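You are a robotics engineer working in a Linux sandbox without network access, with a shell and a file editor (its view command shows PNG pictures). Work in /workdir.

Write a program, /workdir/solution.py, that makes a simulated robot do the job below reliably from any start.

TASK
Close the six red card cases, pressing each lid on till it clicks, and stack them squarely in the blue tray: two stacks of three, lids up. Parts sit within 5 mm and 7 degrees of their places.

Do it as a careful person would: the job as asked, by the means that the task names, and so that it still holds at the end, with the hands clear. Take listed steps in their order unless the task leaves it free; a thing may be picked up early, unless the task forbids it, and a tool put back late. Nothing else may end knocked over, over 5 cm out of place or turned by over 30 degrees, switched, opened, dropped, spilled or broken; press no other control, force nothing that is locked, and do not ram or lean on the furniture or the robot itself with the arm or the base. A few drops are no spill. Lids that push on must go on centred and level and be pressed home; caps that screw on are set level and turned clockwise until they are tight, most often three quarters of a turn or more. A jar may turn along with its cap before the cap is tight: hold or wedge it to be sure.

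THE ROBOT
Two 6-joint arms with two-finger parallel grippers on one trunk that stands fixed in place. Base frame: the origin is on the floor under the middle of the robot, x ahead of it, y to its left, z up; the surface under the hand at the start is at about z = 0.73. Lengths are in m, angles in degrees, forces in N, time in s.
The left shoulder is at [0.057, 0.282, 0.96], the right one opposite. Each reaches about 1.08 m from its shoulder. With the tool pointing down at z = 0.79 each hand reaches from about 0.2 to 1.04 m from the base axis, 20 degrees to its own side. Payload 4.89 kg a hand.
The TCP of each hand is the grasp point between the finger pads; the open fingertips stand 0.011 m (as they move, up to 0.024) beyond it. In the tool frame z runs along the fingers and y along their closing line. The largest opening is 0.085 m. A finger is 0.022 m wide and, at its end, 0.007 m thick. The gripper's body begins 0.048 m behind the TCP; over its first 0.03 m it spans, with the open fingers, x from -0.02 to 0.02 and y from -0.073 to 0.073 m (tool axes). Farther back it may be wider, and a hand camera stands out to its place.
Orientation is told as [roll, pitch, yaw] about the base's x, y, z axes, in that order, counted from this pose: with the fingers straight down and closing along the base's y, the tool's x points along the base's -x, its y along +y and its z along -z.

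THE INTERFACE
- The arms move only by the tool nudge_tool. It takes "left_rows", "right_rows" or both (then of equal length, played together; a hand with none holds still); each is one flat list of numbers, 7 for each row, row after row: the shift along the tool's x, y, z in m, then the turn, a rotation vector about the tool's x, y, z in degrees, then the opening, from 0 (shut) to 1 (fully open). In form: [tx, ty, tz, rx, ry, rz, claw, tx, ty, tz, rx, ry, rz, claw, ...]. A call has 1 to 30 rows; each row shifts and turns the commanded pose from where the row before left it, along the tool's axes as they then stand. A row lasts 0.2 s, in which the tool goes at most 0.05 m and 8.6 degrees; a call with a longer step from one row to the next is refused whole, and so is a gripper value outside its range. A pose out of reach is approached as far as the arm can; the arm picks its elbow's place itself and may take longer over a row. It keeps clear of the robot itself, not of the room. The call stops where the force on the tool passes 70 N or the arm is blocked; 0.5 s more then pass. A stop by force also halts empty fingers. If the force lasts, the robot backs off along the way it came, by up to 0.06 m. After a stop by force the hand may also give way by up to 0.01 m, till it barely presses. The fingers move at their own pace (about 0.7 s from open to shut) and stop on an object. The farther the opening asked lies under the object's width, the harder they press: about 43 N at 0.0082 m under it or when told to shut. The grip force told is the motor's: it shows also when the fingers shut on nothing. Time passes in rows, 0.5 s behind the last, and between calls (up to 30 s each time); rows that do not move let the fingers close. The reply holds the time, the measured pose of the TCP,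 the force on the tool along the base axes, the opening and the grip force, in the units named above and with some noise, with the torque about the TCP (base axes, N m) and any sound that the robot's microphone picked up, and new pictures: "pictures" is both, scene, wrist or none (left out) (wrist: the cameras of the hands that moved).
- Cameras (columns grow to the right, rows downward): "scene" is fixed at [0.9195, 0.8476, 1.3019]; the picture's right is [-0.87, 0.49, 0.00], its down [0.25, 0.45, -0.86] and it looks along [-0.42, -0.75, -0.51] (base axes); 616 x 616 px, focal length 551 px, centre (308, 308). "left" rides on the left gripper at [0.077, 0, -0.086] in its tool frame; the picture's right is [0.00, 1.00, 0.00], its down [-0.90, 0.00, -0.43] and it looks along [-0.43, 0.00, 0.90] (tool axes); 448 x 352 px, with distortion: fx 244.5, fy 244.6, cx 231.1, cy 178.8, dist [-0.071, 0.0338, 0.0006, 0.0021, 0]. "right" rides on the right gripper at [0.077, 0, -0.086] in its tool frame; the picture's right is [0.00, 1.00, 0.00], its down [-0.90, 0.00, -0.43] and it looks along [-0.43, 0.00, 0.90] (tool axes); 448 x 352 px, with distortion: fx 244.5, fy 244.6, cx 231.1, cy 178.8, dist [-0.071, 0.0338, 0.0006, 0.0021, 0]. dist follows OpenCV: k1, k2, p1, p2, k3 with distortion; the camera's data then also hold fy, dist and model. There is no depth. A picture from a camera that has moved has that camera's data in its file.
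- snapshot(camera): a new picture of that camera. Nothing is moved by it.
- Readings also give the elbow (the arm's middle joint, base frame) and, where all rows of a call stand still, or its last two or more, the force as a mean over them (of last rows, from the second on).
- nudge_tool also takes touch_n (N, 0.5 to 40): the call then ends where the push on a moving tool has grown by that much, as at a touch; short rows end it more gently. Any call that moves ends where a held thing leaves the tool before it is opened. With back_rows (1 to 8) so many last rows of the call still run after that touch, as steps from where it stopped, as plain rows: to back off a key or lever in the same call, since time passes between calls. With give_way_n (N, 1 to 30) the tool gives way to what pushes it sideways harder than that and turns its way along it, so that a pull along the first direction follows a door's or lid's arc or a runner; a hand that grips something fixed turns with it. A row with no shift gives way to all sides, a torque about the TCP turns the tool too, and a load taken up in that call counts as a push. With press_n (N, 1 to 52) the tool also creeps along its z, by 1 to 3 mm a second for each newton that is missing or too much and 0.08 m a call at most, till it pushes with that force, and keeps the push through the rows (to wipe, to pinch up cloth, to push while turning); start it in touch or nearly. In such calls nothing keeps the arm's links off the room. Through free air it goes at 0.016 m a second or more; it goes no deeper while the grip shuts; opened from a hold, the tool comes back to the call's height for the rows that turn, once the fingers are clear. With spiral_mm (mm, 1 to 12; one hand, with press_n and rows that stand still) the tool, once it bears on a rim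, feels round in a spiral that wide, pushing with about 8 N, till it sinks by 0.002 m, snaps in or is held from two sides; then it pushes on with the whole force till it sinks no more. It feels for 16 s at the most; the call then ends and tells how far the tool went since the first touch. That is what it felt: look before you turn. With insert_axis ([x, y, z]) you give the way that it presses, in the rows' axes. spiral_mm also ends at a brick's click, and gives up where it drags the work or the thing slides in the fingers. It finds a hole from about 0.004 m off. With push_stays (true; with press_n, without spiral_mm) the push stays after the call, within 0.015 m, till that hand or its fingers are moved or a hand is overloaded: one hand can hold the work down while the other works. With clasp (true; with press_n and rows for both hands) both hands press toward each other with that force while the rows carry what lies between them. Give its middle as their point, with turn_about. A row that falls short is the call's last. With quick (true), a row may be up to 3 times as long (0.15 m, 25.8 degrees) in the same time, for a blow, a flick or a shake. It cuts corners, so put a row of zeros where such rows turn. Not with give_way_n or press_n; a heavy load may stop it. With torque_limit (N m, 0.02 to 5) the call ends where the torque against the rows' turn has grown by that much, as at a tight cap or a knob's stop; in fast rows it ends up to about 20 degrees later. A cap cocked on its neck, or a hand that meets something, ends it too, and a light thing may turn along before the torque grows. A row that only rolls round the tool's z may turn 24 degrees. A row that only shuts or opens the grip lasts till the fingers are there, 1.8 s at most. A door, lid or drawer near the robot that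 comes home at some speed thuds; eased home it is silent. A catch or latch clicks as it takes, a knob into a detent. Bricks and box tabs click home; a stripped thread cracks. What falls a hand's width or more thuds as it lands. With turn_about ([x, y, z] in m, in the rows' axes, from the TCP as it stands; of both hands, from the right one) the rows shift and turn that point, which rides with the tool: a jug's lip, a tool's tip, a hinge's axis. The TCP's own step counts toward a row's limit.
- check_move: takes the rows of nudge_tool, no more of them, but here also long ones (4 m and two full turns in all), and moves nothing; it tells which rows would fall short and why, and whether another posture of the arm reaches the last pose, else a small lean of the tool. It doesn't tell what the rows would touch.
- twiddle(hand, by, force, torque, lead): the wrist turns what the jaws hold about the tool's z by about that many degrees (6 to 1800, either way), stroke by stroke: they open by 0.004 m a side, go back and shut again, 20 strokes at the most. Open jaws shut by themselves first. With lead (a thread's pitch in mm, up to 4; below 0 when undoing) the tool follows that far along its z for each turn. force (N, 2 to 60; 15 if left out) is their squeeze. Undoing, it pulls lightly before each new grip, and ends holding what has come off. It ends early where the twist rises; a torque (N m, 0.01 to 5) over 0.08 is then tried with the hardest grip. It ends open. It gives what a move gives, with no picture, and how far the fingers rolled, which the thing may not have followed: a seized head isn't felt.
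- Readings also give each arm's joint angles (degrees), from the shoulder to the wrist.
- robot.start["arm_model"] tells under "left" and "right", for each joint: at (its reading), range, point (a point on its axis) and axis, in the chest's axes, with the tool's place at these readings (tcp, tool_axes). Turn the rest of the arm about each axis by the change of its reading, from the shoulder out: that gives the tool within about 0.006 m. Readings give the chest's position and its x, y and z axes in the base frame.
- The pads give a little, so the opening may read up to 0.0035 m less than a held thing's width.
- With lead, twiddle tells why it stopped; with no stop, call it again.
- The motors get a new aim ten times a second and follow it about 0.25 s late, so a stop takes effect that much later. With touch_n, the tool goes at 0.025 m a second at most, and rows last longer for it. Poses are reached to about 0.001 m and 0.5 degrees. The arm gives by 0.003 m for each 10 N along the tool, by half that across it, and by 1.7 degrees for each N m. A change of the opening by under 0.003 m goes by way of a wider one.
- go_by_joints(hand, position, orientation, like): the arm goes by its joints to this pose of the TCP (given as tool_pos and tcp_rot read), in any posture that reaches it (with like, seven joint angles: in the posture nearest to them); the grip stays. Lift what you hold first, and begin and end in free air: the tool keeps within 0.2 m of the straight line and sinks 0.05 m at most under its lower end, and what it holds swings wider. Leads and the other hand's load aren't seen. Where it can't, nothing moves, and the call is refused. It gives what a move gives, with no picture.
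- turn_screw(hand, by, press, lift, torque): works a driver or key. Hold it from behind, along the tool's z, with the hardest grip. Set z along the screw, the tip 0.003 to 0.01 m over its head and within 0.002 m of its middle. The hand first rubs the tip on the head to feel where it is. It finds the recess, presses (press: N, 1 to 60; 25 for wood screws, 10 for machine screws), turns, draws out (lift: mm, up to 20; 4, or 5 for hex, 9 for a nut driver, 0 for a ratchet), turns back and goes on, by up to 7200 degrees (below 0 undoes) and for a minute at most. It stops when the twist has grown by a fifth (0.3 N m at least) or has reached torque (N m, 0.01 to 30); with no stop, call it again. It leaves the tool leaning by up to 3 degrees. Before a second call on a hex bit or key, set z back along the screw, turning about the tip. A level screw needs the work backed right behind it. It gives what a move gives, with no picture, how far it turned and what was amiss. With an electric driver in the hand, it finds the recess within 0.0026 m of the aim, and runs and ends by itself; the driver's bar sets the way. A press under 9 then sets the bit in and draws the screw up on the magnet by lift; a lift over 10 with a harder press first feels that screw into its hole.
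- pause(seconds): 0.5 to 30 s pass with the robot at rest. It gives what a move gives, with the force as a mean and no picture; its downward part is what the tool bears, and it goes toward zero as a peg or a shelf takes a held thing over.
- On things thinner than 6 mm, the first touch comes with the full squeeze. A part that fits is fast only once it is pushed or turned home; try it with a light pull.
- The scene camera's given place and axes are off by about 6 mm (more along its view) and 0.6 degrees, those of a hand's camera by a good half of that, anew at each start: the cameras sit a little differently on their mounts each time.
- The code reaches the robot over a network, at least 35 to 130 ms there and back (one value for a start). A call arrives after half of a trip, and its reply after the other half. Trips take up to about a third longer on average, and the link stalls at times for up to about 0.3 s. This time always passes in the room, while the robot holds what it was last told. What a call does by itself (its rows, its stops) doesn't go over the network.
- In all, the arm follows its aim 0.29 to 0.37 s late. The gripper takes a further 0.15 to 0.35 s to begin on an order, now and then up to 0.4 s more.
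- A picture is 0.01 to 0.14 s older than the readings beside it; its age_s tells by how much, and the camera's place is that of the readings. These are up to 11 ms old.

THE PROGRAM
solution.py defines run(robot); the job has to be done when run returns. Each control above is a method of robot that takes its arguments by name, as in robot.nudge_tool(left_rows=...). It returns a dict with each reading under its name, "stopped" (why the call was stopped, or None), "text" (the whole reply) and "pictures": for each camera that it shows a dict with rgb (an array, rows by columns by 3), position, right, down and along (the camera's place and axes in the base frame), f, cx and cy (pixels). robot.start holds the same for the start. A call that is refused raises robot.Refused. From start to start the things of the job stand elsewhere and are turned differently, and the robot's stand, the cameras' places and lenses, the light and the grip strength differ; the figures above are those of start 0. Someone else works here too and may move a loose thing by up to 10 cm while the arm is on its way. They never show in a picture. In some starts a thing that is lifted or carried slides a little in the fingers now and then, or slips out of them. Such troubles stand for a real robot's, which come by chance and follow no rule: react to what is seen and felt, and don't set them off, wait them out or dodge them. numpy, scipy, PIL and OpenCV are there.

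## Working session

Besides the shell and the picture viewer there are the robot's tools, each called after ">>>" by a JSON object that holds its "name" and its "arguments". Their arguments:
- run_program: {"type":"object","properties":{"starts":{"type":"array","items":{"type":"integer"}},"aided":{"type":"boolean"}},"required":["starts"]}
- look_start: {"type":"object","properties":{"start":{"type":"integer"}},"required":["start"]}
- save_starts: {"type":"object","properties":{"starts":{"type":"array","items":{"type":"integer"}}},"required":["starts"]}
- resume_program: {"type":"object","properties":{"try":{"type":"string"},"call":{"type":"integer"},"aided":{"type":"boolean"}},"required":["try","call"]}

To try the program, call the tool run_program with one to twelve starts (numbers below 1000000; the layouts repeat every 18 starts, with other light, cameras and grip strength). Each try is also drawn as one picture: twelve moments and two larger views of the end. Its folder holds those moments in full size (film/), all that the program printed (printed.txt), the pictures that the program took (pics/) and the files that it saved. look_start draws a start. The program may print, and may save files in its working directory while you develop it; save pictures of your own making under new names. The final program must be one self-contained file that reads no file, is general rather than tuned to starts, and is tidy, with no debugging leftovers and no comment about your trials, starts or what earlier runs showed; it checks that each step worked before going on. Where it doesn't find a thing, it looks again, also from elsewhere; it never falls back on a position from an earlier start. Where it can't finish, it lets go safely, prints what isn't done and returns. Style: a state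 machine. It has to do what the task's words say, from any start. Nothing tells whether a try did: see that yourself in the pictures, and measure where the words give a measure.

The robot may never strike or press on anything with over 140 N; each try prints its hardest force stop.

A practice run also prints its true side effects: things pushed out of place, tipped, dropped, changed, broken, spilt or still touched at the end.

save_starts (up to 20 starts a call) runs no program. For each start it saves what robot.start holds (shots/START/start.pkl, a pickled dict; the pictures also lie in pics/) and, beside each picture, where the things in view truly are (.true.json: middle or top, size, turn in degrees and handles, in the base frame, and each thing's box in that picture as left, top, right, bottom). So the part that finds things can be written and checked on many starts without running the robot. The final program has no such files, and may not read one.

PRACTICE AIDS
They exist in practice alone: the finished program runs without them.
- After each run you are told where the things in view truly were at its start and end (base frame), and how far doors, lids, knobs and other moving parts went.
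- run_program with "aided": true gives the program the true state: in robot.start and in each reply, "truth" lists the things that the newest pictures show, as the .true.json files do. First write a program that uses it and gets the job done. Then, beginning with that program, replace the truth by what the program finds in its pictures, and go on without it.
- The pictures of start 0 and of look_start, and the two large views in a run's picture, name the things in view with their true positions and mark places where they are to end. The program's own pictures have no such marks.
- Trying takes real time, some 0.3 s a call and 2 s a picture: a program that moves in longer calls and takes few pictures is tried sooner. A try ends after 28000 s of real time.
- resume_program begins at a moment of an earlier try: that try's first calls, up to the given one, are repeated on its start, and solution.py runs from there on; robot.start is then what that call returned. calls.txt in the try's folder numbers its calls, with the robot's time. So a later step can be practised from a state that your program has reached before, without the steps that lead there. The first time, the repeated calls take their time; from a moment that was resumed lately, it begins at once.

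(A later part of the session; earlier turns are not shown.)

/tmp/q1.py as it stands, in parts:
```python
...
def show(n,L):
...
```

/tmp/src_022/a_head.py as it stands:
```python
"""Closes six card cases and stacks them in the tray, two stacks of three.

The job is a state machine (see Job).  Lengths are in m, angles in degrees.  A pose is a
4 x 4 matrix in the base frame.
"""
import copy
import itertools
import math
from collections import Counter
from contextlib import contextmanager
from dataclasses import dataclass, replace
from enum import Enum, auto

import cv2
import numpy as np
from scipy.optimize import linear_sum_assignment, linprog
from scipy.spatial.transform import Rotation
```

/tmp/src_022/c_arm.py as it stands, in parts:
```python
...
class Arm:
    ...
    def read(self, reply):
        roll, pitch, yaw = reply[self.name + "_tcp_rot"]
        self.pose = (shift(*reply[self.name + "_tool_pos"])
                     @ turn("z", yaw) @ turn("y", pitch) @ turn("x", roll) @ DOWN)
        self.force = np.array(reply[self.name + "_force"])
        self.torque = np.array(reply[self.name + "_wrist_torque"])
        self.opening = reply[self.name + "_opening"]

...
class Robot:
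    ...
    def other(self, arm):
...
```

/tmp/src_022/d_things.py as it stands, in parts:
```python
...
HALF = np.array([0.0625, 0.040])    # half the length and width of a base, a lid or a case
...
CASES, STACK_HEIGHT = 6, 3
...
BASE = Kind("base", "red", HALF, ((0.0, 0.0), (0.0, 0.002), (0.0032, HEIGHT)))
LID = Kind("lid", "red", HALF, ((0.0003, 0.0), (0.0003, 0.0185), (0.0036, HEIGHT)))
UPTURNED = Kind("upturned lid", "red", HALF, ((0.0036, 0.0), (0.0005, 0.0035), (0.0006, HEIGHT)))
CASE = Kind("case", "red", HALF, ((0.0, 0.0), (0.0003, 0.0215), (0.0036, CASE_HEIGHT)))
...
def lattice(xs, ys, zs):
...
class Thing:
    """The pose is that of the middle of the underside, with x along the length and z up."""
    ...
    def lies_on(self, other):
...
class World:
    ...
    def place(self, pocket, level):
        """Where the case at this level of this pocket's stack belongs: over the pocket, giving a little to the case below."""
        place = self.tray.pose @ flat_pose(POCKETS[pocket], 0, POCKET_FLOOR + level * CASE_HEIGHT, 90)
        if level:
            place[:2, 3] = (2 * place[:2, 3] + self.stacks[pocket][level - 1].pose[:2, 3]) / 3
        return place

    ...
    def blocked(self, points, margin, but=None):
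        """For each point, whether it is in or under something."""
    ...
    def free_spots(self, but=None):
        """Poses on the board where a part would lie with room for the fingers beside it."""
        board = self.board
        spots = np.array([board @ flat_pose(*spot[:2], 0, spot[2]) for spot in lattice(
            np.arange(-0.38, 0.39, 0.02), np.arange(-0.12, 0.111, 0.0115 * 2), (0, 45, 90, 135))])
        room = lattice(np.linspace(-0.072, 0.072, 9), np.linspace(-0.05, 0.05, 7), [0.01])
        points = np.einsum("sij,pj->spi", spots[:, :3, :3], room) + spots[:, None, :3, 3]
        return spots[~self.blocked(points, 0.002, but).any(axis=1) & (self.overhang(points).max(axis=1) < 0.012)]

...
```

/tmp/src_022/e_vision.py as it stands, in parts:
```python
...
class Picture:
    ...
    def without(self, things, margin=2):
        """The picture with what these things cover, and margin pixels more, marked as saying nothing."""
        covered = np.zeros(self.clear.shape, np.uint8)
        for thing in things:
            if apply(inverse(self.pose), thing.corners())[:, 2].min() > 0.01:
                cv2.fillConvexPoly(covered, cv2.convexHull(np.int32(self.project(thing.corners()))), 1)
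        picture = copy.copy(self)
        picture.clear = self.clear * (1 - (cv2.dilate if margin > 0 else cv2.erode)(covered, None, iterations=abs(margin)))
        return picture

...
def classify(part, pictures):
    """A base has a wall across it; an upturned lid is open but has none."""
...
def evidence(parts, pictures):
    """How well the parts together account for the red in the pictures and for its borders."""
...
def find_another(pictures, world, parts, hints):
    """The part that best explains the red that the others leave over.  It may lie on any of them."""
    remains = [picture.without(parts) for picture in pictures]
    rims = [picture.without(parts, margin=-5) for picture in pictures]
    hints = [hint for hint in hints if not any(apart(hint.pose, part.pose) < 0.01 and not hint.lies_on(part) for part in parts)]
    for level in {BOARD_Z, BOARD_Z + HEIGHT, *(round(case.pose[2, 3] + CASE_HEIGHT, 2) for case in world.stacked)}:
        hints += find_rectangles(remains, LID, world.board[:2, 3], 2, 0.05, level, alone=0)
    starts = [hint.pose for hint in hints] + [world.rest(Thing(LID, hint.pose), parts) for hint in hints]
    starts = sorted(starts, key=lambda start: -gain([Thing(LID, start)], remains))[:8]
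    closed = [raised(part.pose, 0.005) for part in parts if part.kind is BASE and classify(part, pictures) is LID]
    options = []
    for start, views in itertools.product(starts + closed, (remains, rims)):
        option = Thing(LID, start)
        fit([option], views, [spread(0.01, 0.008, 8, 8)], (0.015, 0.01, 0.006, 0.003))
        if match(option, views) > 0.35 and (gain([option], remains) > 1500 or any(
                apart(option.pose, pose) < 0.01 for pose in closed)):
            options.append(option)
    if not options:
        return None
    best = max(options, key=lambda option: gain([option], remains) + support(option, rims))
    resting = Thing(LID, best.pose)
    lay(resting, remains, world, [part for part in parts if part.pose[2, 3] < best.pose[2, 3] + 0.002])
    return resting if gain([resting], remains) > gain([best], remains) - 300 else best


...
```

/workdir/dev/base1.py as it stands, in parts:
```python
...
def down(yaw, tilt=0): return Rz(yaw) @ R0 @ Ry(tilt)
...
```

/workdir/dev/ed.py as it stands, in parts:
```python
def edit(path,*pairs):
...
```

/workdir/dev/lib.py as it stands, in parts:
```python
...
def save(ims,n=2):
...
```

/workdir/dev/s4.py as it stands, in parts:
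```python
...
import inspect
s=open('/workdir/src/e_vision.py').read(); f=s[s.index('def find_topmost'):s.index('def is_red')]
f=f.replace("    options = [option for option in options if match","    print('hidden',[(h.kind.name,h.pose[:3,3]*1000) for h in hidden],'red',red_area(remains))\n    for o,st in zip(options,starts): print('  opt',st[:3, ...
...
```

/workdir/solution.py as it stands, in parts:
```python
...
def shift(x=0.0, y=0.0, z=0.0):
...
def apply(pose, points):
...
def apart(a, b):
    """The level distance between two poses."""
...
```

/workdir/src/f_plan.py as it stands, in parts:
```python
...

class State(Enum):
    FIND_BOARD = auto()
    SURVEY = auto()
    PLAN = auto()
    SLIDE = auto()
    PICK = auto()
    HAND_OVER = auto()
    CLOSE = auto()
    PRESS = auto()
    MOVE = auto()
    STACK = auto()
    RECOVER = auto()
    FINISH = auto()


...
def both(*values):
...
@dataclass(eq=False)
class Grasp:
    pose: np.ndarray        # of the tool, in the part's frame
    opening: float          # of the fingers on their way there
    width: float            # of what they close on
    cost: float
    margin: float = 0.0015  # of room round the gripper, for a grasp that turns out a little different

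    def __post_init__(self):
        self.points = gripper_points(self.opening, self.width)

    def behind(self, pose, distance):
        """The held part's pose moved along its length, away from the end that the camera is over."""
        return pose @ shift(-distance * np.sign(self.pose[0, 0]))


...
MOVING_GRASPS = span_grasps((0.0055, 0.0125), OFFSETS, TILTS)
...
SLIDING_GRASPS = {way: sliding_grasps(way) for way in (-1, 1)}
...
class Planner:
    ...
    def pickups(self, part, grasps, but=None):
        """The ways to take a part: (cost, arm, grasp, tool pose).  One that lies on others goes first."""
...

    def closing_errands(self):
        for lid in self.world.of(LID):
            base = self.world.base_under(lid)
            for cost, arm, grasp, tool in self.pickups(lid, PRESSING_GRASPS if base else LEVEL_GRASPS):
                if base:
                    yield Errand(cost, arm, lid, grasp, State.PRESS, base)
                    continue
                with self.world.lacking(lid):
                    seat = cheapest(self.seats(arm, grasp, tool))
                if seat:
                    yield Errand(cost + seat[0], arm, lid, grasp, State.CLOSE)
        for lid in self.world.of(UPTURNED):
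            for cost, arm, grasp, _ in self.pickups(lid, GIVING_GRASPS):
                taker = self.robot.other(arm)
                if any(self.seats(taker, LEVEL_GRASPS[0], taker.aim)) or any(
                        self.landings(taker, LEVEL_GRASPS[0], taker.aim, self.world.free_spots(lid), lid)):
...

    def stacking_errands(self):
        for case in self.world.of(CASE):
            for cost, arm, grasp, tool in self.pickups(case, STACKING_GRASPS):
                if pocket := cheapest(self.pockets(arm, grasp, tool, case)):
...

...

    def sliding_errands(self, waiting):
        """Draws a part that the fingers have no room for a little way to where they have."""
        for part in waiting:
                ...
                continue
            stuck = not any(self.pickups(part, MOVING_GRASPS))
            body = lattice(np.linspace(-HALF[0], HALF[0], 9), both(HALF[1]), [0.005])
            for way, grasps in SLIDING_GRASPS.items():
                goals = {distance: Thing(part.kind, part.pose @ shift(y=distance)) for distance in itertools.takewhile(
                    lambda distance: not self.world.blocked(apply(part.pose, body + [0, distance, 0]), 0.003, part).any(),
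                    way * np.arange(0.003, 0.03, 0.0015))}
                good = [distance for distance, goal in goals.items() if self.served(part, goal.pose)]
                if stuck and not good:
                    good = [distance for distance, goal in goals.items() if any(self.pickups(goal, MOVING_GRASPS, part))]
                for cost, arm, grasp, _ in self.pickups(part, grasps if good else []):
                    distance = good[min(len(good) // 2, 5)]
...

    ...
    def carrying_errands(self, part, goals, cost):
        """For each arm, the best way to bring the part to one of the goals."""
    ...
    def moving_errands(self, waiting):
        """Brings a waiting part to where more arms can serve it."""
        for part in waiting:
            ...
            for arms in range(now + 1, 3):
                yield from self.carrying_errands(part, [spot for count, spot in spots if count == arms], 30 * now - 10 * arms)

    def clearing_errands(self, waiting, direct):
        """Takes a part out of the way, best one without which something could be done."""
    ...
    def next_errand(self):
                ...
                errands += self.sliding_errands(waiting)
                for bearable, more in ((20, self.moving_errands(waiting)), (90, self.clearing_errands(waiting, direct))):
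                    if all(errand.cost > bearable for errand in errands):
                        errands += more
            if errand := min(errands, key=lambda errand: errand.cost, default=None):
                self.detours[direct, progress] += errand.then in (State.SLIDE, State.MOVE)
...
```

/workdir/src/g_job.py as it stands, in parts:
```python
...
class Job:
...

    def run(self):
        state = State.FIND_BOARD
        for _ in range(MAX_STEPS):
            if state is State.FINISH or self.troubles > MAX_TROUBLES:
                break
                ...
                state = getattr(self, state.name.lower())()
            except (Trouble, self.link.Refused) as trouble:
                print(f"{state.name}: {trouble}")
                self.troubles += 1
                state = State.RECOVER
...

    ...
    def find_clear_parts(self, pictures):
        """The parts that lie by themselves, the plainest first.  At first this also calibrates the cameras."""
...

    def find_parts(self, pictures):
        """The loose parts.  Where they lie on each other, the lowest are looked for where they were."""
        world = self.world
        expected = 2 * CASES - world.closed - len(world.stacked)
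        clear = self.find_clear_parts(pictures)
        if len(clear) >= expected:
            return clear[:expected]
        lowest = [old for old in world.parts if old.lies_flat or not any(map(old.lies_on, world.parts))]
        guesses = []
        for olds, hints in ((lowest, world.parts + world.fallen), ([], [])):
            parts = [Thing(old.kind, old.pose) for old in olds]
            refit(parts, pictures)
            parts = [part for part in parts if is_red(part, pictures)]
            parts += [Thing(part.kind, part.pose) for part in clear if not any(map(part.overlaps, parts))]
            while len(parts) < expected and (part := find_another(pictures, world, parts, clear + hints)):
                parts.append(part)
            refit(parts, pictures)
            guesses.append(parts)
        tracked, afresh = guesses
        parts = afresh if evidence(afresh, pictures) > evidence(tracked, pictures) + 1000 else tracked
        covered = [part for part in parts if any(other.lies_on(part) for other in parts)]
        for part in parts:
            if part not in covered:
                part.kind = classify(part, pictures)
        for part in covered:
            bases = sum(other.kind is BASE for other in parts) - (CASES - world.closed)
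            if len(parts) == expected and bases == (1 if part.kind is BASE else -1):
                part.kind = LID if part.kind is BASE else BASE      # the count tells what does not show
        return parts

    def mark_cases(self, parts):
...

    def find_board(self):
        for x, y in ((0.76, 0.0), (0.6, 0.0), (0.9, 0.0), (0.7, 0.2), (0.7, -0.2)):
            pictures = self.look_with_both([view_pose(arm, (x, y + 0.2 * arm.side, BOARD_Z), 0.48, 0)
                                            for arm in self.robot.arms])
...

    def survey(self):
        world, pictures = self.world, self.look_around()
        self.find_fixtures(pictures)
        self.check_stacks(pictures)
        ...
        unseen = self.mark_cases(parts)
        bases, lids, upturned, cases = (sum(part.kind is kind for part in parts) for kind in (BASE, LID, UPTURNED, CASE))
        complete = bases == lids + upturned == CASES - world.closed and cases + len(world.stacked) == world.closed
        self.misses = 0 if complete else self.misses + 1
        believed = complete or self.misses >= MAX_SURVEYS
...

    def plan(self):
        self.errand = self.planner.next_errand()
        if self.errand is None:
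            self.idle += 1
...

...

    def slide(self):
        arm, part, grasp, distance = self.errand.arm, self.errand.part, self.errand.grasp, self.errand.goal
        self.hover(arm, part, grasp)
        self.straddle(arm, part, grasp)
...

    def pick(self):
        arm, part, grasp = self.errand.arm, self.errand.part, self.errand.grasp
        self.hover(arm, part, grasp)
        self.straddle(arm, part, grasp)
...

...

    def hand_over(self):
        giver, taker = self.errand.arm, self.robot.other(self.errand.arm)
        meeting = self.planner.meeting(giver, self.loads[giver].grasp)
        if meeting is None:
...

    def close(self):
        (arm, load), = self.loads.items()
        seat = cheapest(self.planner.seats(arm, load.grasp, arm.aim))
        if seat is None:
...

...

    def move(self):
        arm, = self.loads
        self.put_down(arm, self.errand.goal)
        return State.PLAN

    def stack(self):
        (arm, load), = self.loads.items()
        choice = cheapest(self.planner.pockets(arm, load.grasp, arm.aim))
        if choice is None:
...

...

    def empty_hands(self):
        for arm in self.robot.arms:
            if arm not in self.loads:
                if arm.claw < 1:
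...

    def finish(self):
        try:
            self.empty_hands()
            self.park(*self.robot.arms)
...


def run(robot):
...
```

```bash
cd /workdir && cat dev/ed.py && cp -r src /tmp/src_pre_tidy && cat > /tmp/tidy.py <<'EOF'
exec(open('/workdir/dev/ed.py').read())
edit('src/a_head.py',
('''"""Closes six card cases and stacks them in the tray, two stacks of three.

The job is a state machine (see Job).  Lengths are in m, angles in degrees.  A pose is a
4 x 4 matrix in the base frame.
"""
''','''"""Closes six card cases and stacks them in the tray, two stacks of three.

The job is a state machine (see Job):

    FIND_BOARD  finds the tray and the rail at the board's edge
    SURVEY      finds every part with the hand cameras, and checks the stacks
    PLAN        chooses the next errand; all cases are closed before the first is stacked
    SLIDE       draws a part to where the fingers have room for it
    PICK        takes a part, for one of the next four states
    HAND_OVER   turns an upturned lid over by passing it to the other hand
    CLOSE       hooks the lid onto a base and pushes it down till it clicks
    MOVE        sets the part down where it can be reached, or is out of the way
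    STACK       sets the case down in the tray and measures how it sits
    PRESS       presses home a lid that has not clicked yet
    RECOVER     empties the hands after a step that failed its check; a survey follows
    FINISH      takes the hands away and tells what is done

Lengths are in m, angles in degrees.  A pose is a 4 x 4 matrix in the base frame.
"""
'''),
('from scipy.spatial.transform import Rotation\n','from scipy.spatial.transform import Rotation\n\n'))
edit('src/c_arm.py',
('        self.torque = np.array(reply[self.name + "_wrist_torque"])\n',''))
edit('src/d_things.py',
('"""Where the case at this level of this pocket\'s stack belongs: over the pocket, giving a little to the case below."""',
 '"""Where this level of this pocket\'s stack belongs: over the pocket, giving a little to the case below."""'),
('0.0115 * 2','0.023'))
edit('src/e_vision.py',
('''        picture = copy.copy(self)
        picture.clear = self.clear * (1 - (cv2.dilate if margin > 0 else cv2.erode)(covered, None, iterations=abs(margin)))
''','''        covered = (cv2.dilate if margin > 0 else cv2.erode)(covered, None, iterations=abs(margin))
        picture = copy.copy(self)
        picture.clear = self.clear * (1 - covered)
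'''),
('''    hints = [hint for hint in hints if not any(apart(hint.pose, part.pose) < 0.01 and not hint.lies_on(part) for part in parts)]
''','''    hints = [hint for hint in hints
             if not any(apart(hint.pose, part.pose) < 0.01 and not hint.lies_on(part) for part in parts)]
'''))
edit('src/f_plan.py',
('''class State(Enum):
''','''class State(Enum):
    """The steps of the job; each is done by the method of Job that has its name."""
'''),
('''class Grasp:
''','''class Grasp:
    """A way to hold a part."""
'''),
('''    def closing_errands(self):
''','''    def closing_errands(self):
        """Puts a lid on a base, presses one home or turns one over."""
'''),
('''    def stacking_errands(self):
''','''    def stacking_errands(self):
        """Brings a closed case to the lower of the stacks."""
'''),
('''    def sliding_errands(self, waiting):
''','''    def slides(self, part, way):
        """The part as it would lie after each of the distances that it can be drawn this way along its y."""
        sides = lattice(np.linspace(-HALF[0], HALF[0], 9), both(HALF[1]), [0.005])
        goals = {}
        for distance in way * np.arange(0.003, 0.03, 0.0015):
            pose = part.pose @ shift(y=distance)
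            if self.world.blocked(apply(pose, sides), 0.003, part).any():
                break
            goals[distance] = Thing(part.kind, pose)
        return goals

    def sliding_errands(self, waiting):
'''),
('''            body = lattice(np.linspace(-HALF[0], HALF[0], 9), both(HALF[1]), [0.005])
            for way, grasps in SLIDING_GRASPS.items():
                goals = {distance: Thing(part.kind, part.pose @ shift(y=distance)) for distance in itertools.takewhile(
                    lambda distance: not self.world.blocked(apply(part.pose, body + [0, distance, 0]), 0.003, part).any(),
                    way * np.arange(0.003, 0.03, 0.0015))}
''','''            for way, grasps in SLIDING_GRASPS.items():
                goals = self.slides(part, way)
'''),
('''                    good = [distance for distance, goal in goals.items() if any(self.pickups(goal, MOVING_GRASPS, part))]
''','''                    good = [distance for distance in goals if any(self.pickups(goals[distance], MOVING_GRASPS, part))]
'''),
('''                yield from self.carrying_errands(part, [spot for count, spot in spots if count == arms], 30 * now - 10 * arms)
''','''                goals = [spot for count, spot in spots if count == arms]
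                yield from self.carrying_errands(part, goals, 30 * now - 10 * arms)
'''),
('''                for bearable, more in ((20, self.moving_errands(waiting)), (90, self.clearing_errands(waiting, direct))):
                    if all(errand.cost > bearable for errand in errands):
                        errands += more
''','''                if all(errand.cost > 20 for errand in errands):
                    errands += self.moving_errands(waiting)
                if all(errand.cost > 90 for errand in errands):
                    errands += self.clearing_errands(waiting, direct)
'''))
edit('src/g_job.py',
('''    def run(self):
        state = State.FIND_BOARD
''','''    def run(self):
        """Goes from state to state.  Whatever goes wrong in one leads to RECOVER."""
        state = State.FIND_BOARD
'''),
('''            except (Trouble, self.link.Refused) as trouble:
                print(f"{state.name}: {trouble}")
''','''            except Exception as trouble:
                print(f"{state.name}: {trouble}")
'''),
('''        except (Trouble, self.link.Refused) as trouble:
            print(f"FINISH: {trouble}")
''','''        except Exception as trouble:
            print(f"FINISH: {trouble}")
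'''),
('''    def find_parts(self, pictures):
        """The loose parts.  Where they lie on each other, the lowest are looked for where they were."""
        world = self.world
        expected = 2 * CASES - world.closed - len(world.stacked)
        clear = self.find_clear_parts(pictures)
        if len(clear) >= expected:
            return clear[:expected]
        lowest''','''    def find_parts(self, pictures):
        """The loose parts."""
        expected = 2 * CASES - self.world.closed - len(self.world.stacked)
        clear = self.find_clear_parts(pictures)
        if len(clear) >= expected:
            return clear[:expected]
        parts = self.find_piled_parts(pictures, clear, expected)
        covered = [part for part in parts if any(other.lies_on(part) for other in parts)]
        for part in parts:
            if part not in covered:
                part.kind = classify(part, pictures)
        for part in covered:
            bases = sum(other.kind is BASE for other in parts) - (CASES - self.world.closed)
            if len(parts) == expected and bases == (1 if part.kind is BASE else -1):
                part.kind = LID if part.kind is BASE else BASE      # the count tells what does not show
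        return parts

    def find_piled_parts(self, pictures, clear, expected):
        """The parts where some lie on others: the lowest are looked for where they were, and also afresh."""
        world = self.world
        lowest'''),
('''        parts = afresh if evidence(afresh, pictures) > evidence(tracked, pictures) + 1000 else tracked
        covered = [part for part in parts if any(other.lies_on(part) for other in parts)]
        for part in parts:
            if part not in covered:
                part.kind = classify(part, pictures)
        for part in covered:
            bases = sum(other.kind is BASE for other in parts) - (CASES - world.closed)
            if len(parts) == expected and bases == (1 if part.kind is BASE else -1):
                part.kind = LID if part.kind is BASE else BASE      # the count tells what does not show
        return parts
''','''        return afresh if evidence(afresh, pictures) > evidence(tracked, pictures) + 1000 else tracked
'''),
('''    def find_board(self):
''','''    def find_board(self):
        """Looks over the table, from one place after another, till the tray and the rail show."""
'''),
('''    def survey(self):
''','''    def survey(self):
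        """Finds everything anew.  What was seen is believed if it adds up to six cases."""
'''),
('''        bases, lids, upturned, cases = (sum(part.kind is kind for part in parts) for kind in (BASE, LID, UPTURNED, CASE))
        complete = bases == lids + upturned == CASES - world.closed and cases + len(world.stacked) == world.closed
''','''        count = Counter(part.kind for part in parts)
        complete = (count[BASE] == count[LID] + count[UPTURNED] == CASES - world.closed
                    and count[CASE] + len(world.stacked) == world.closed)
'''),
('''    def plan(self):
''','''    def plan(self):
        """Chooses the next errand.  Where there is none, it looks again before it ends."""
'''),
('''    def slide(self):
''','''    def slide(self):
        """Draws a part sideways with one open finger, and checks that it came along."""
'''),
('''    def pick(self):
''','''    def pick(self):
        """Takes the errand's part and lifts it."""
'''),
('''    def hand_over(self):
''','''    def hand_over(self):
        """One hand rolls the upturned lid over and holds it out; the other takes it by its top."""
'''),
('''    def close(self):
''','''    def close(self):
        """Hooks the held lid over a corner of a base and lowers it; if it sticks, it tries another corner."""
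'''),
('''    def move(self):
''','''    def move(self):
        """Sets the held part down at the errand's goal."""
'''),
('''    def stack(self):
''','''    def stack(self):
        """Sets the held case down in its pocket or on the case below, and checks how it sits."""
'''),
('''    def empty_hands(self):
''','''    def empty_hands(self):
        """Draws an empty hand back from whatever it is at, and sets a load down."""
'''),
('''    def finish(self):
''','''    def finish(self):
        """Lets go, takes the hands away and tells what is done and what is not."""
'''))
EOF
python /tmp/tidy.py && grep -n "torque" src/*.py; sh dev/build.sh; awk 'length>120{print FILENAME": "FNR": "length}' solution.py; python -m pyflakes solution.py 2>&1 | head
```

```text
def edit(path,*pairs):
    path='/workdir/'+path
    s=open(path).read()
    for a,b in pairs:
        assert s.count(a)==1,(path,a,s.count(a))
        s=s.replace(a,b)
    open(path,'w').write(s)
def between(path,a,b):
    s=open('/workdir/'+path).read(); i=s.index(a); return s[i:s.index(b,i)]
1883 solution.py
python3.13: No module named pyflakes
```

```bash
cd /workdir && export OMP_NUM_THREADS=1 && sed -n 1,15p dev/fake.py && (timeout 550 python dev/fake.py 5 6 8 > /tmp/f1.txt 2>&1 & timeout 550 python dev/fake.py 11 15 16 > /tmp/f2.txt 2>&1; wait); tail -n 20 /tmp/f1.txt /tmp/f2.txt
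```

```text
exec(open('/workdir/dev/lib.py').read())
import json,time
np.set_printoptions(precision=3,suppress=True,linewidth=160)
def layout(s):
    T={}
    for c in('scene','left','right'):
        for t in json.load(open(f'/workdir/shots/{s}/pics/000_{c}.true.json'))['things']: T[(t['name'],tuple(t['centre']))]=t
    import os
    if os.path.exists('/workdir/dev/layouts.pkl'):
        L=pickle.load(open('/workdir/dev/layouts.pkl','rb'))
        if s in L: return L[s]
    return list(T.values())
class Fake:
    class Refused(Exception): pass
    def __init__(s,n,seed=0,trouble=0.0,move=None):
==> /tmp/f1.txt <==
Done: six closed cases stand in the tray, in two stacks of three.
5 OK 582s calls 269 pics 84 cpu 55 Drb Drl Dlu Dlb Cl Hl32 Hr32 Cr Mrb Cr Mlb Cr Sr Sl Sr Sl Sr Sr15 []
Done: six closed cases stand in the tray, in two stacks of three.
6 OK 681s calls 316 pics 92 cpu 103 Dlb Dll Dlu Hr32 Drb4 Cl Cr Mrb Cl Dlb4 Dlb Mlu Hl32 Drl28 Mrl15 Mlc Mlb Cr Sr15 Sl Sl15 Sl Sl Sr15 []
Done: six closed cases stand in the tray, in two stacks of three.
8 OK 693s calls 318 pics 85 cpu 137 Dlb Drb Hr32 Cr Cl Mlb Mll15 Cl Mlb15 Mlu45w Hl32 Mlb25w Mlb Mlc Drl Cr Sr Sr Sl Sr Sr Sl []

==> /tmp/f2.txt <==
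Done: six closed cases stand in the tray, in two stacks of three.
11 OK 579s calls 273 pics 78 cpu 61 Drb Cl Hl32 Cr Mlb Cl Mlb28 Cl Mlb25w Mlu45w Hl32 Sr Sr Sr Sr Sr Sr []
Done: six closed cases stand in the tray, in two stacks of three.
15 OK 607s calls 281 pics 85 cpu 91 Dlb Dlu Dlb Drb Cl Hl32 Hr32 Cr Mrb Cl Mlb Mlc Drl4 Cr Sr15 Sl Sl Sl Sl Sr28 []
Done: six closed cases stand in the tray, in two stacks of three.
16 OK 584s calls 270 pics 82 cpu 80 Drb Dlu Hr32 Drb Cr Cl Cr Mlu Hl32 Mlbw Cl Sl15 Sr15 Sl15 Sr15 Sr15 Sl15 []
```

>>> {"name": "run_program", "arguments": {"starts": [180,181,182,183,184,185,186,187,188], "aided": false}}

```text
start 180: the program ran to its end; ended at 738 s after 411 calls; force stops 0; side effects: none; picture: runs/023_start180/film.png
truly, at the start (base frame, m): red case base middle [0.568, 0.108, 0.753], turned -57.0 degrees; red case base middle [0.703, 0.367, 0.753], turned 87.0 degrees; red case base middle [0.585, -0.038, 0.753], turned 6.0 degrees; red case base middle [0.559, -0.425, 0.753], turned 82.0 degrees; red case base middle [0.704, -0.198, 0.753], turned 94.0 degrees; red case base middle [0.816, -0.355, 0.753], turned -88.0 degrees; red case lid middle [0.588, 0.44, 0.753], turned 108.0 degrees; red case lid middle [0.703, 0.208, 0.753], turned 92.0 degrees; red case lid middle [0.817, 0.365, 0.753], turned -88.0 degrees; red case lid middle [0.575, -0.18, 0.753], turned 16.0 degrees; red case lid middle [0.703, -0.357, 0.753], turned -93.0 degrees; red case lid middle [0.818, -0.195, 0.753], turned 88.0 degrees; closing kit board middle [0.708, 0.005, 0.748], turned -90.0 degrees; stacking tray middle [0.748, 0.005, 0.749], turned -90.0 degrees
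truly, at the end (base frame, m): red case base middle [0.748, 0.064, 0.759], turned 0.0 degrees; red case base middle [0.75, 0.063, 0.784], turned 0.0 degrees; red case base middle [0.747, -0.053, 0.784], turned -179.0 degrees; red case base middle [0.747, -0.053, 0.809], turned 180.0 degrees; red case base middle [0.748, 0.062, 0.809], turned 0.0 degrees; red case lid middle [0.747, -0.053, 0.787], turned -179.0 degrees; red case lid middle [0.75, 0.063, 0.787], turned 0.0 degrees; red case lid middle [0.747, -0.053, 0.812], turned 180.0 degrees; red case lid middle [0.748, 0.062, 0.812], turned 180.0 degrees; red case lid middle [0.748, 0.064, 0.762], turned 180.0 degrees; red case lid middle [0.748, -0.053, 0.762], turned 180.0 degrees; reject base with a missing corner middle [0.42, 0.71, 0.861], turned 98.0 degrees; ribbed case lid middle [0.27, 0.74, 0.864], turned -7.0 degrees; card case middle [0.27, 0.74, 0.861], turned -7.0 degrees
Done: six closed cases stand in the tray, in two stacks of three.

start 181: the program ran to its end; ended at 663 s after 386 calls; force stops 0; side effects: none; picture: runs/023_start181/film.png
truly, at the start (base frame, m): red case base middle [0.532, 0.156, 0.753], turned 132.0 degrees; red case base middle [0.653, 0.467, 0.753], turned 87.0 degrees; red case base middle [0.766, 0.305, 0.753], turned -92.0 degrees; red case base middle [0.537, -0.194, 0.753], turned 109.0 degrees; red case base middle [0.654, -0.098, 0.753], turned 94.0 degrees; red case base middle [0.779, -0.344, 0.752], turned -84.0 degrees; red case lid middle [0.508, 0.456, 0.753], turned 79.0 degrees; red case lid middle [0.653, 0.308, 0.753], turned 92.0 degrees; red case lid middle [0.767, 0.465, 0.753], turned -88.0 degrees; red case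 lid middle [0.52, -0.012, 0.753], turned -61.0 degrees; red case lid middle [0.653, -0.257, 0.753], turned -93.0 degrees; red case lid middle [0.768, -0.095, 0.753], turned 88.0 degrees; closing kit board middle [0.658, 0.105, 0.748], turned -90.0 degrees; stacking tray middle [0.698, 0.105, 0.749], turned -90.0 degrees
truly, at the end (base frame, m): red case base middle [0.697, 0.162, 0.759], turned 180.0 degrees; red case base middle [0.699, 0.161, 0.809], turned 0.0 degrees; red case base middle [0.699, 0.046, 0.809], turned 180.0 degrees; red case base middle [0.699, 0.162, 0.784], turned -180.0 degrees; red case base middle [0.697, 0.046, 0.784], turned 179.0 degrees; red case lid middle [0.699, 0.161, 0.812], turned 0.0 degrees; red case lid middle [0.697, 0.162, 0.762], turned 180.0 degrees; red case lid middle [0.697, 0.046, 0.787], turned 179.0 degrees; red case lid middle [0.699, 0.162, 0.787], turned 0.0 degrees; red case lid middle [0.699, 0.046, 0.812], turned 0.0 degrees; red case lid middle [0.698, 0.046, 0.762], turned 180.0 degrees; reject base with a missing corner middle [0.37, 0.81, 0.861], turned 98.0 degrees
Done: six closed cases stand in the tray, in two stacks of three.

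start 182: the program ran to its end; ended at 714 s after 385 calls; force stops 0; side effects: none; picture: runs/023_start182/film.png
truly, at the start (base frame, m): red case base middle [0.636, 0.01, 0.753], turned -30.0 degrees; red case base middle [0.753, 0.417, 0.753], turned 87.0 degrees; red case base middle [0.866, 0.255, 0.753], turned -92.0 degrees; red case base middle [0.62, -0.389, 0.753], turned -78.0 degrees; red case base middle [0.754, -0.148, 0.753], turned 94.0 degrees; red case base middle [0.866, -0.305, 0.753], turned -88.0 degrees; red case lid middle [0.604, 0.492, 0.75], turned -86.0 degrees; red case lid middle [0.713, 0.261, 0.753], turned -142.0 degrees; red case lid middle [0.867, 0.415, 0.753], turned -88.0 degrees; red case lid middle [0.632, -0.203, 0.753], turned 77.0 degrees; red case lid middle [0.753, -0.307, 0.753], turned -93.0 degrees; red case lid middle [0.868, -0.145, 0.753], turned 88.0 degrees; closing kit board middle [0.758, 0.055, 0.748], turned -90.0 degrees; stacking tray middle [0.798, 0.055, 0.749], turned -90.0 degrees
truly, at the end (base frame, m): red case base middle [0.798, 0.113, 0.784], turned 0.0 degrees; red case base middle [0.798, 0.113, 0.809], turned 0.0 degrees; red case base middle [0.797, 0.113, 0.759], turned 180.0 degrees; red case base middle [0.799, -0.001, 0.784], turned 180.0 degrees; red case base middle [0.799, -0.003, 0.809], turned 0.0 degrees; red case lid middle [0.798, 0.113, 0.812], turned -180.0 degrees; red case lid middle [0.798, 0.113, 0.787], turned -180.0 degrees; red case lid middle [0.799, -0.001, 0.787], turned 180.0 degrees; red case lid middle [0.797, 0.113, 0.762], turned 0.0 degrees; red case lid middle [0.8, -0.003, 0.762], turned 180.0 degrees; red case lid middle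 [0.799, -0.003, 0.812], turned 180.0 degrees; reject base with a missing corner middle [0.47, 0.76, 0.861], turned 98.0 degrees; ribbed case lid middle [0.32, 0.79, 0.864], turned -7.0 degrees; card case middle [0.32, 0.79, 0.861], turned -7.0 degrees
Done: six closed cases stand in the tray, in two stacks of three.

start 183: the program ran to its end; ended at 895 s after 549 calls; force stops 0; side effects: none; picture: runs/023_start183/film.png
truly, at the start (base frame, m): red case base middle [0.541, 0.31, 0.753], turned -87.0 degrees; red case base middle [0.653, 0.467, 0.753], turned 87.0 degrees; red case base middle [0.766, 0.305, 0.753], turned -92.0 degrees; red case base middle [0.54, -0.257, 0.753], turned -93.0 degrees; red case base middle [0.542, 0.114, 0.753], turned 169.0 degrees; red case base middle [0.766, -0.255, 0.753], turned -88.0 degrees; red case lid middle [0.536, 0.554, 0.752], turned -67.0 degrees; red case lid middle [0.653, 0.308, 0.753], turned 92.0 degrees; red case lid middle [0.767, 0.465, 0.753], turned -88.0 degrees; red case lid middle [0.539, -0.098, 0.753], turned -88.0 degrees; red case lid middle [0.653, -0.257, 0.753], turned -93.0 degrees; red case lid middle [0.768, -0.095, 0.753], turned 88.0 degrees; stacking tray middle [0.698, 0.105, 0.749], turned -90.0 degrees; closing kit board middle [0.658, 0.105, 0.748], turned -90.0 degrees; reject base with a missing corner middle [0.37, 0.81, 0.861], turned 98.0 degrees
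truly, at the end (base frame, m): red case base middle [0.696, 0.11, 0.809], turned 178.0 degrees; red case base middle [0.69, -0.007, 0.809], turned -3.0 degrees; red case base middle [0.695, 0.11, 0.784], turned 177.0 degrees; red case base middle [0.692, -0.006, 0.784], turned -2.0 degrees; red case base middle [0.694, 0.11, 0.759], turned 178.0 degrees; red case lid middle [0.69, -0.007, 0.812], turned 177.0 degrees; red case lid middle [0.69, -0.007, 0.762], turned 177.0 degrees; red case lid middle [0.694, 0.11, 0.762], turned 178.0 degrees; red case lid middle [0.692, -0.006, 0.787], turned -2.0 degrees; red case lid middle [0.696, 0.11, 0.812], turned 177.0 degrees; red case lid middle [0.695, 0.11, 0.787], turned -3.0 degrees; reject base with a missing corner middle [0.37, 0.81, 0.861], turned 98.0 degrees
CLOSE: the base is not where it was
CLOSE: the lid is no longer held as it was taken
Done: six closed cases stand in the tray, in two stacks of three.

start 184: the program ran to its end; ended at 700 s after 400 calls; force stops 0; side effects: none; picture: runs/023_start184/film.png
truly, at the start (base frame, m): red case base middle [0.573, 0.033, 0.753], turned -50.0 degrees; red case base middle [0.703, 0.417, 0.753], turned 87.0 degrees; red case base middle [0.816, 0.255, 0.753], turned -92.0 degrees; red case base middle [0.59, -0.307, 0.753], turned -93.0 degrees; red case base middle [0.704, -0.148, 0.753], turned 94.0 degrees; red case base middle [0.816, -0.305, 0.753], turned -88.0 degrees; red case lid middle [0.574, 0.333, 0.753], turned 160.0 degrees; red case lid middle [0.703, 0.258, 0.753], turned 92.0 degrees; red case lid middle [0.817, 0.415, 0.753], turned -88.0 degrees; red case lid middle [0.569, -0.147, 0.753], turned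 -53.0 degrees; red case lid middle [0.703, -0.307, 0.753], turned -93.0 degrees; red case lid middle [0.818, -0.145, 0.753], turned 88.0 degrees; closing kit board middle [0.708, 0.055, 0.748], turned -90.0 degrees; stacking tray middle [0.748, 0.055, 0.749], turned -90.0 degrees
truly, at the end (base frame, m): red case base middle [0.749, 0.112, 0.784], turned 0.0 degrees; red case base middle [0.747, 0.112, 0.759], turned 180.0 degrees; red case base middle [0.749, -0.003, 0.809], turned 0.0 degrees; red case base middle [0.75, -0.003, 0.784], turned -180.0 degrees; red case base middle [0.749, 0.112, 0.809], turned 0.0 degrees; red case lid middle [0.751, -0.003, 0.762], turned 0.0 degrees; red case lid middle [0.749, 0.112, 0.787], turned 0.0 degrees; red case lid middle [0.75, -0.003, 0.787], turned -180.0 degrees; red case lid middle [0.749, -0.003, 0.812], turned 0.0 degrees; red case lid middle [0.747, 0.112, 0.762], turned -180.0 degrees; red case lid middle [0.749, 0.112, 0.812], turned -180.0 degrees; reject base with a missing corner middle [0.42, 0.76, 0.861], turned 98.0 degrees
Done: six closed cases stand in the tray, in two stacks of three.

start 185: the program ran to its end; ended at 837 s after 455 calls; force stops 0; side effects: none; picture: runs/023_start185/film.png
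truly, at the start (base frame, m): red case base middle [0.681, 0.197, 0.753], turned 90.0 degrees; red case base middle [0.813, 0.396, 0.753], turned 85.0 degrees; red case base middle [0.832, 0.206, 0.753], turned 161.0 degrees; red case base middle [0.664, -0.333, 0.753], turned -175.0 degrees; red case base middle [0.804, -0.198, 0.753], turned 94.0 degrees; red case base middle [0.916, -0.355, 0.753], turned -88.0 degrees; red case lid middle [0.686, 0.449, 0.752], turned -113.0 degrees; red case lid middle [0.674, 0.018, 0.753], turned 135.0 degrees; red case lid middle [0.917, 0.365, 0.753], turned -88.0 degrees; red case lid middle [0.666, -0.134, 0.753], turned -8.0 degrees; red case lid middle [0.803, -0.357, 0.753], turned -93.0 degrees; red case lid middle [0.918, -0.195, 0.753], turned 88.0 degrees; closing kit board middle [0.808, 0.005, 0.748], turned -90.0 degrees; stacking tray middle [0.848, 0.005, 0.749], turned -90.0 degrees
truly, at the end (base frame, m): red case base middle [0.849, 0.063, 0.784], turned 0.0 degrees; red case base middle [0.848, 0.062, 0.759], turned 0.0 degrees; red case base middle [0.85, 0.063, 0.809], turned 0.0 degrees; red case base middle [0.85, -0.054, 0.809], turned 0.0 degrees; red case base middle [0.846, -0.054, 0.784], turned 0.0 degrees; red case lid middle [0.849, 0.063, 0.787], turned -180.0 degrees; red case lid middle [0.85, -0.054, 0.812], turned 0.0 degrees; red case lid middle [0.847, -0.054, 0.762], turned 0.0 degrees; red case lid middle [0.848, 0.062, 0.762], turned 0.0 degrees; red case lid middle [0.85, 0.063, 0.812], turned 180.0 degrees; red case lid middle [0.846, -0.054, 0.787], turned -180.0 degrees
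CLOSE: the lid slipped out of the left hand
CLOSE: the lid is no longer held as it was taken
Done: six closed cases stand in the tray, in two stacks of three.

start 186: the program ran to its end; ended at 980 s after 522 calls; force stops 0; side effects: none; picture: runs/023_start186/film.png
truly, at the start (base frame, m): red case base middle [0.722, 0.219, 0.753], turned -108.0 degrees; red case base middle [0.853, 0.417, 0.753], turned 87.0 degrees; red case base middle [0.966, 0.255, 0.753], turned -92.0 degrees; red case base middle [0.729, -0.367, 0.753], turned 67.0 degrees; red case base middle [0.742, -0.159, 0.753], turned 179.0 degrees; red case base middle [0.966, -0.305, 0.753], turned -88.0 degrees; red case lid middle [0.738, 0.417, 0.753], turned -92.0 degrees; red case lid middle [0.853, 0.258, 0.753], turned 92.0 degrees; red case lid middle [0.967, 0.415, 0.753], turned -88.0 degrees; red case lid middle [0.767, 0.05, 0.753], turned -98.0 degrees; red case lid middle [0.853, -0.307, 0.753], turned -93.0 degrees; red case lid middle [0.968, -0.145, 0.753], turned 88.0 degrees; reject base with a missing corner middle [0.57, 0.76, 0.861], turned 98.0 degrees
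truly, at the end (base frame, m): red case base middle [0.898, 0.113, 0.759], turned -180.0 degrees; red case base middle [0.897, 0.113, 0.809], turned 0.0 degrees; red case base middle [0.898, 0.114, 0.784], turned -180.0 degrees; red case base middle [0.898, -0.002, 0.784], turned -180.0 degrees; red case base middle [0.899, -0.003, 0.809], turned 0.0 degrees; red case lid middle [0.897, 0.113, 0.812], turned -180.0 degrees; red case lid middle [0.898, -0.002, 0.787], turned -180.0 degrees; red case lid middle [0.899, -0.003, 0.812], turned 0.0 degrees; red case lid middle [0.899, -0.003, 0.762], turned -180.0 degrees; red case lid middle [0.898, 0.113, 0.762], turned 0.0 degrees; red case lid middle [0.898, 0.114, 0.787], turned 0.0 degrees; reject base with a missing corner middle [0.57, 0.76, 0.861], turned 98.0 degrees; ribbed case lid middle [0.42, 0.79, 0.864], turned -7.0 degrees; card case middle [0.42, 0.79, 0.861], turned -7.0 degrees
CLOSE: the lid is no longer held as it was taken
Done: six closed cases stand in the tray, in two stacks of three.

start 187: the program ran to its end; ended at 733 s after 402 calls; force stops 0; side effects: none; picture: runs/023_start187/film.png
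truly, at the start (base frame, m): red case base middle [0.599, -0.006, 0.753], turned -1.0 degrees; red case base middle [0.699, 0.421, 0.753], turned 66.0 degrees; red case base middle [0.816, 0.205, 0.753], turned -92.0 degrees; red case base middle [0.577, -0.328, 0.753], turned 9.0 degrees; red case base middle [0.704, -0.198, 0.753], turned 94.0 degrees; red case base middle [0.816, -0.355, 0.753], turned -88.0 degrees; red case lid middle [0.574, 0.373, 0.753], turned -83.0 degrees; red case lid middle [0.703, 0.208, 0.753], turned 92.0 degrees; red case lid middle [0.817, 0.365, 0.753], turned -88.0 degrees; red case lid middle [0.594, -0.125, 0.753], turned 93.0 degrees; red case lid middle [0.703, -0.357, 0.753], turned -93.0 degrees; red case lid middle [0.818, -0.195, 0.753], turned 88.0 degrees; closing kit board middle [0.708, 0.005, 0.748], turned -90.0 degrees; stacking tray middle [0.748, 0.005, 0.749], turned -90.0 degrees
truly, at the end (base frame, m): red case base middle [0.748, 0.062, 0.759], turned 0.0 degrees; red case base middle [0.747, 0.063, 0.784], turned -180.0 degrees; red case base middle [0.748, -0.053, 0.809], turned 180.0 degrees; red case base middle [0.747, -0.054, 0.784], turned -180.0 degrees; red case base middle [0.748, 0.063, 0.809], turned 0.0 degrees; red case lid middle [0.748, 0.062, 0.762], turned -180.0 degrees; red case lid middle [0.748, -0.053, 0.812], turned 180.0 degrees; red case lid middle [0.747, -0.054, 0.787], turned 0.0 degrees; red case lid middle [0.749, -0.053, 0.762], turned 0.0 degrees; red case lid middle [0.747, 0.063, 0.787], turned 0.0 degrees; red case lid middle [0.748, 0.063, 0.812], turned 180.0 degrees
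Done: six closed cases stand in the tray, in two stacks of three.

start 188: the program ran to its end; ended at 821 s after 397 calls; force stops 0; side effects: none; picture: runs/023_start188/film.png
truly, at the start (base frame, m): red case base middle [0.749, 0.22, 0.753], turned 23.0 degrees; red case base middle [1.004, 0.293, 0.753], turned 42.0 degrees; red case base middle [0.969, 0.098, 0.753], turned -137.0 degrees; red case base middle [0.342, -0.189, 0.752], turned -150.0 degrees; red case base middle [0.59, -0.097, 0.753], turned 124.0 degrees; red case base middle [0.573, -0.298, 0.753], turned -133.0 degrees; red case lid middle [0.951, 0.431, 0.75], turned -163.0 degrees; red case lid middle [0.892, 0.18, 0.753], turned 47.0 degrees; red case lid middle [1.083, 0.21, 0.753], turned -133.0 degrees; red case lid middle [0.552, 0.052, 0.753], turned -141.0 degrees; red case lid middle [0.492, -0.219, 0.753], turned -138.0 degrees; red case lid middle [0.688, -0.186, 0.753], turned 43.0 degrees; stacking tray middle [0.78, 0.005, 0.749], turned -135.0 degrees; closing kit board middle [0.752, 0.033, 0.748], turned -135.0 degrees
truly, at the end (base frame, m): red case base middle [0.822, 0.045, 0.784], turned 135.0 degrees; red case base middle [0.74, -0.036, 0.784], turned 135.0 degrees; red case base middle [0.821, 0.046, 0.809], turned -45.0 degrees; red case base middle [0.821, 0.046, 0.759], turned 135.0 degrees; red case base middle [0.74, -0.037, 0.809], turned -45.0 degrees; red case lid middle [0.822, 0.045, 0.787], turned -45.0 degrees; red case lid middle [0.821, 0.046, 0.812], turned 135.0 degrees; red case lid middle [0.74, -0.036, 0.787], turned -45.0 degrees; red case lid middle [0.74, -0.037, 0.812], turned -45.0 degrees; red case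 lid middle [0.821, 0.046, 0.762], turned 135.0 degrees; red case lid middle [0.741, -0.036, 0.762], turned 135.0 degrees; blue t-shirt middle [0.786, -0.564, 0.774]
Done: six closed cases stand in the tray, in two stacks of three.
```

View /workdir/runs/023_start183/film.png

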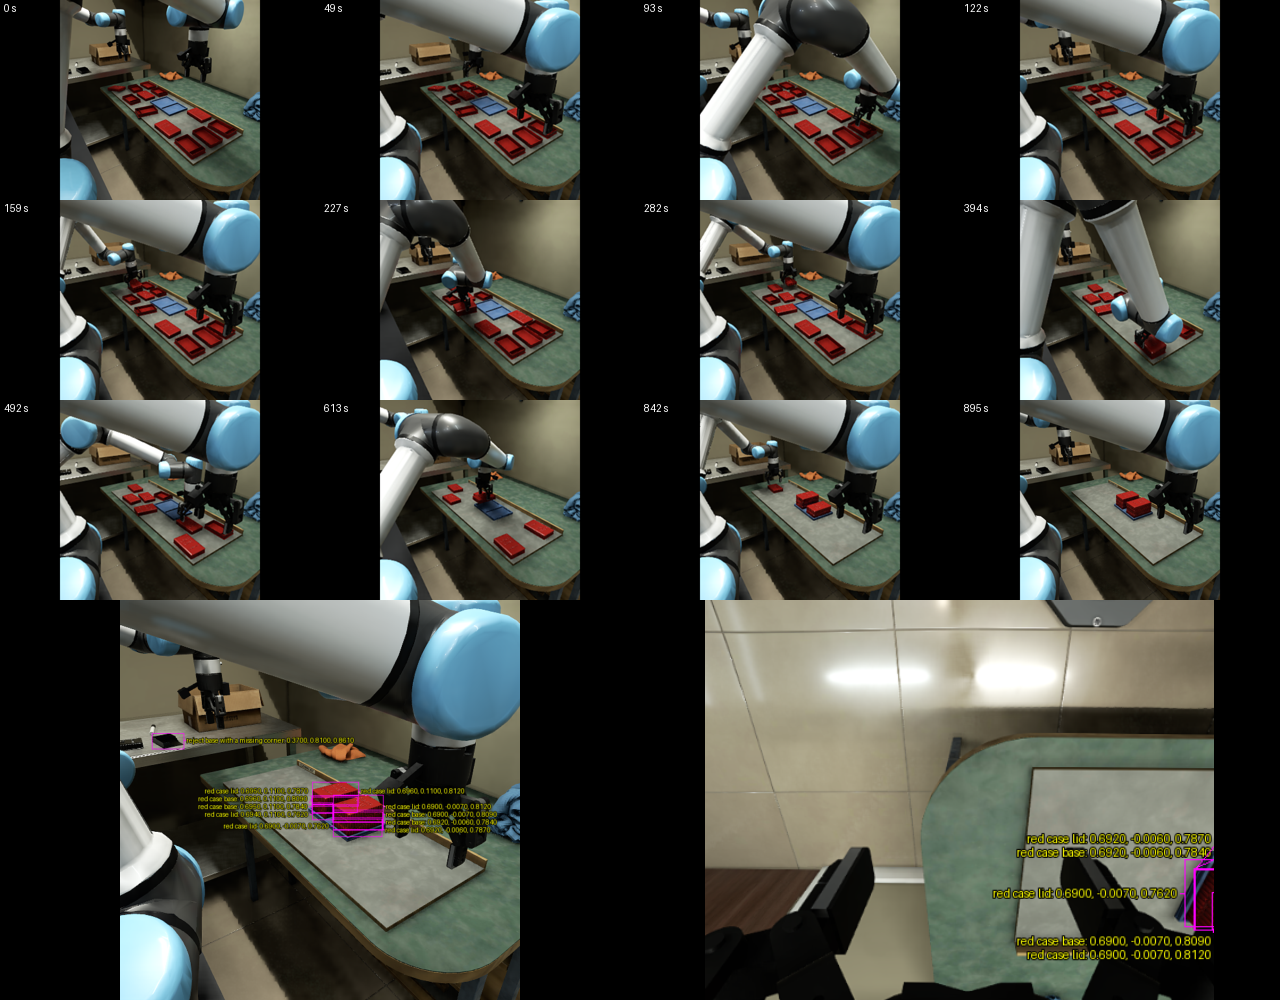

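```bash
cd /workdir && ls runs/023_start183 runs/023_start183/film; ls runs/023_start183/pics | head -8; ls runs/023_start183/pics | wc -l; sed -n 1,30p runs/023_start183/calls.txt | cut -c1-200; cat runs/023_start183/printed.txt
```

```text
runs/023_start183:
calls.txt
film
film.png
pics
printed.txt
solution.py

runs/023_start183/film:
00_0s.png
01_49s.png
02_93s.png
03_122s.png
04_159s.png
05_227s.png
06_282s.png
07_394s.png
08_492s.png
09_613s.png
10_842s.png
11_895s.png
000_left.json
000_left.png
000_right.json
000_right.png
000_scene.json
000_scene.png
002_left.json
002_left.png
274
1 2.7 s nudge_tool
2 2.7 s snapshot
3 2.9 s snapshot
4 9.9 s nudge_tool
5 10.0 s snapshot
6 10.1 s snapshot
7 12.0 s nudge_tool
8 12.1 s snapshot
9 12.2 s snapshot
10 13.9 s nudge_tool
11 14.0 s snapshot
12 14.1 s snapshot
13 17.4 s nudge_tool
14 17.5 s snapshot
15 17.6 s snapshot
16 19.7 s nudge_tool
17 19.8 s snapshot
18 19.9 s snapshot
19 25.1 s nudge_tool
20 25.1 s snapshot
21 25.2 s snapshot
22 27.5 s nudge_tool
23 27.6 s snapshot
24 27.7 s snapshot
25 49.2 s nudge_tool
26 51.3 s nudge_tool
27 51.3 s snapshot
28 52.4 s nudge_tool
29 53.5 s nudge_tool
30 54.5 s nudge_tool
CLOSE: the base is not where it was
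CLOSE: the lid is no longer held as it was taken
Done: six closed cases stand in the tray, in two stacks of three.
```

```bash
cd /workdir && python - <<'EOF'
from PIL import Image
import glob
fs=sorted(glob.glob('runs/023_start183/film/*.png'))
sel=[fs[i] for i in (0,3,4,6,7,11)]
ims=[Image.open(f).convert('RGB') for f in sel]
print(ims[0].size)
W=Image.new('RGB',(3*520,2*400))
for i,im in enumerate(ims):
    s=im.size[0]/616
    W.paste(im.crop((int(96*s),int(200*s),int(616*s),int(600*s))).resize((520,400)),((i%3)*520,(i//3)*400))
W.save('w.png')
EOF
```

```text
(640, 400)
```

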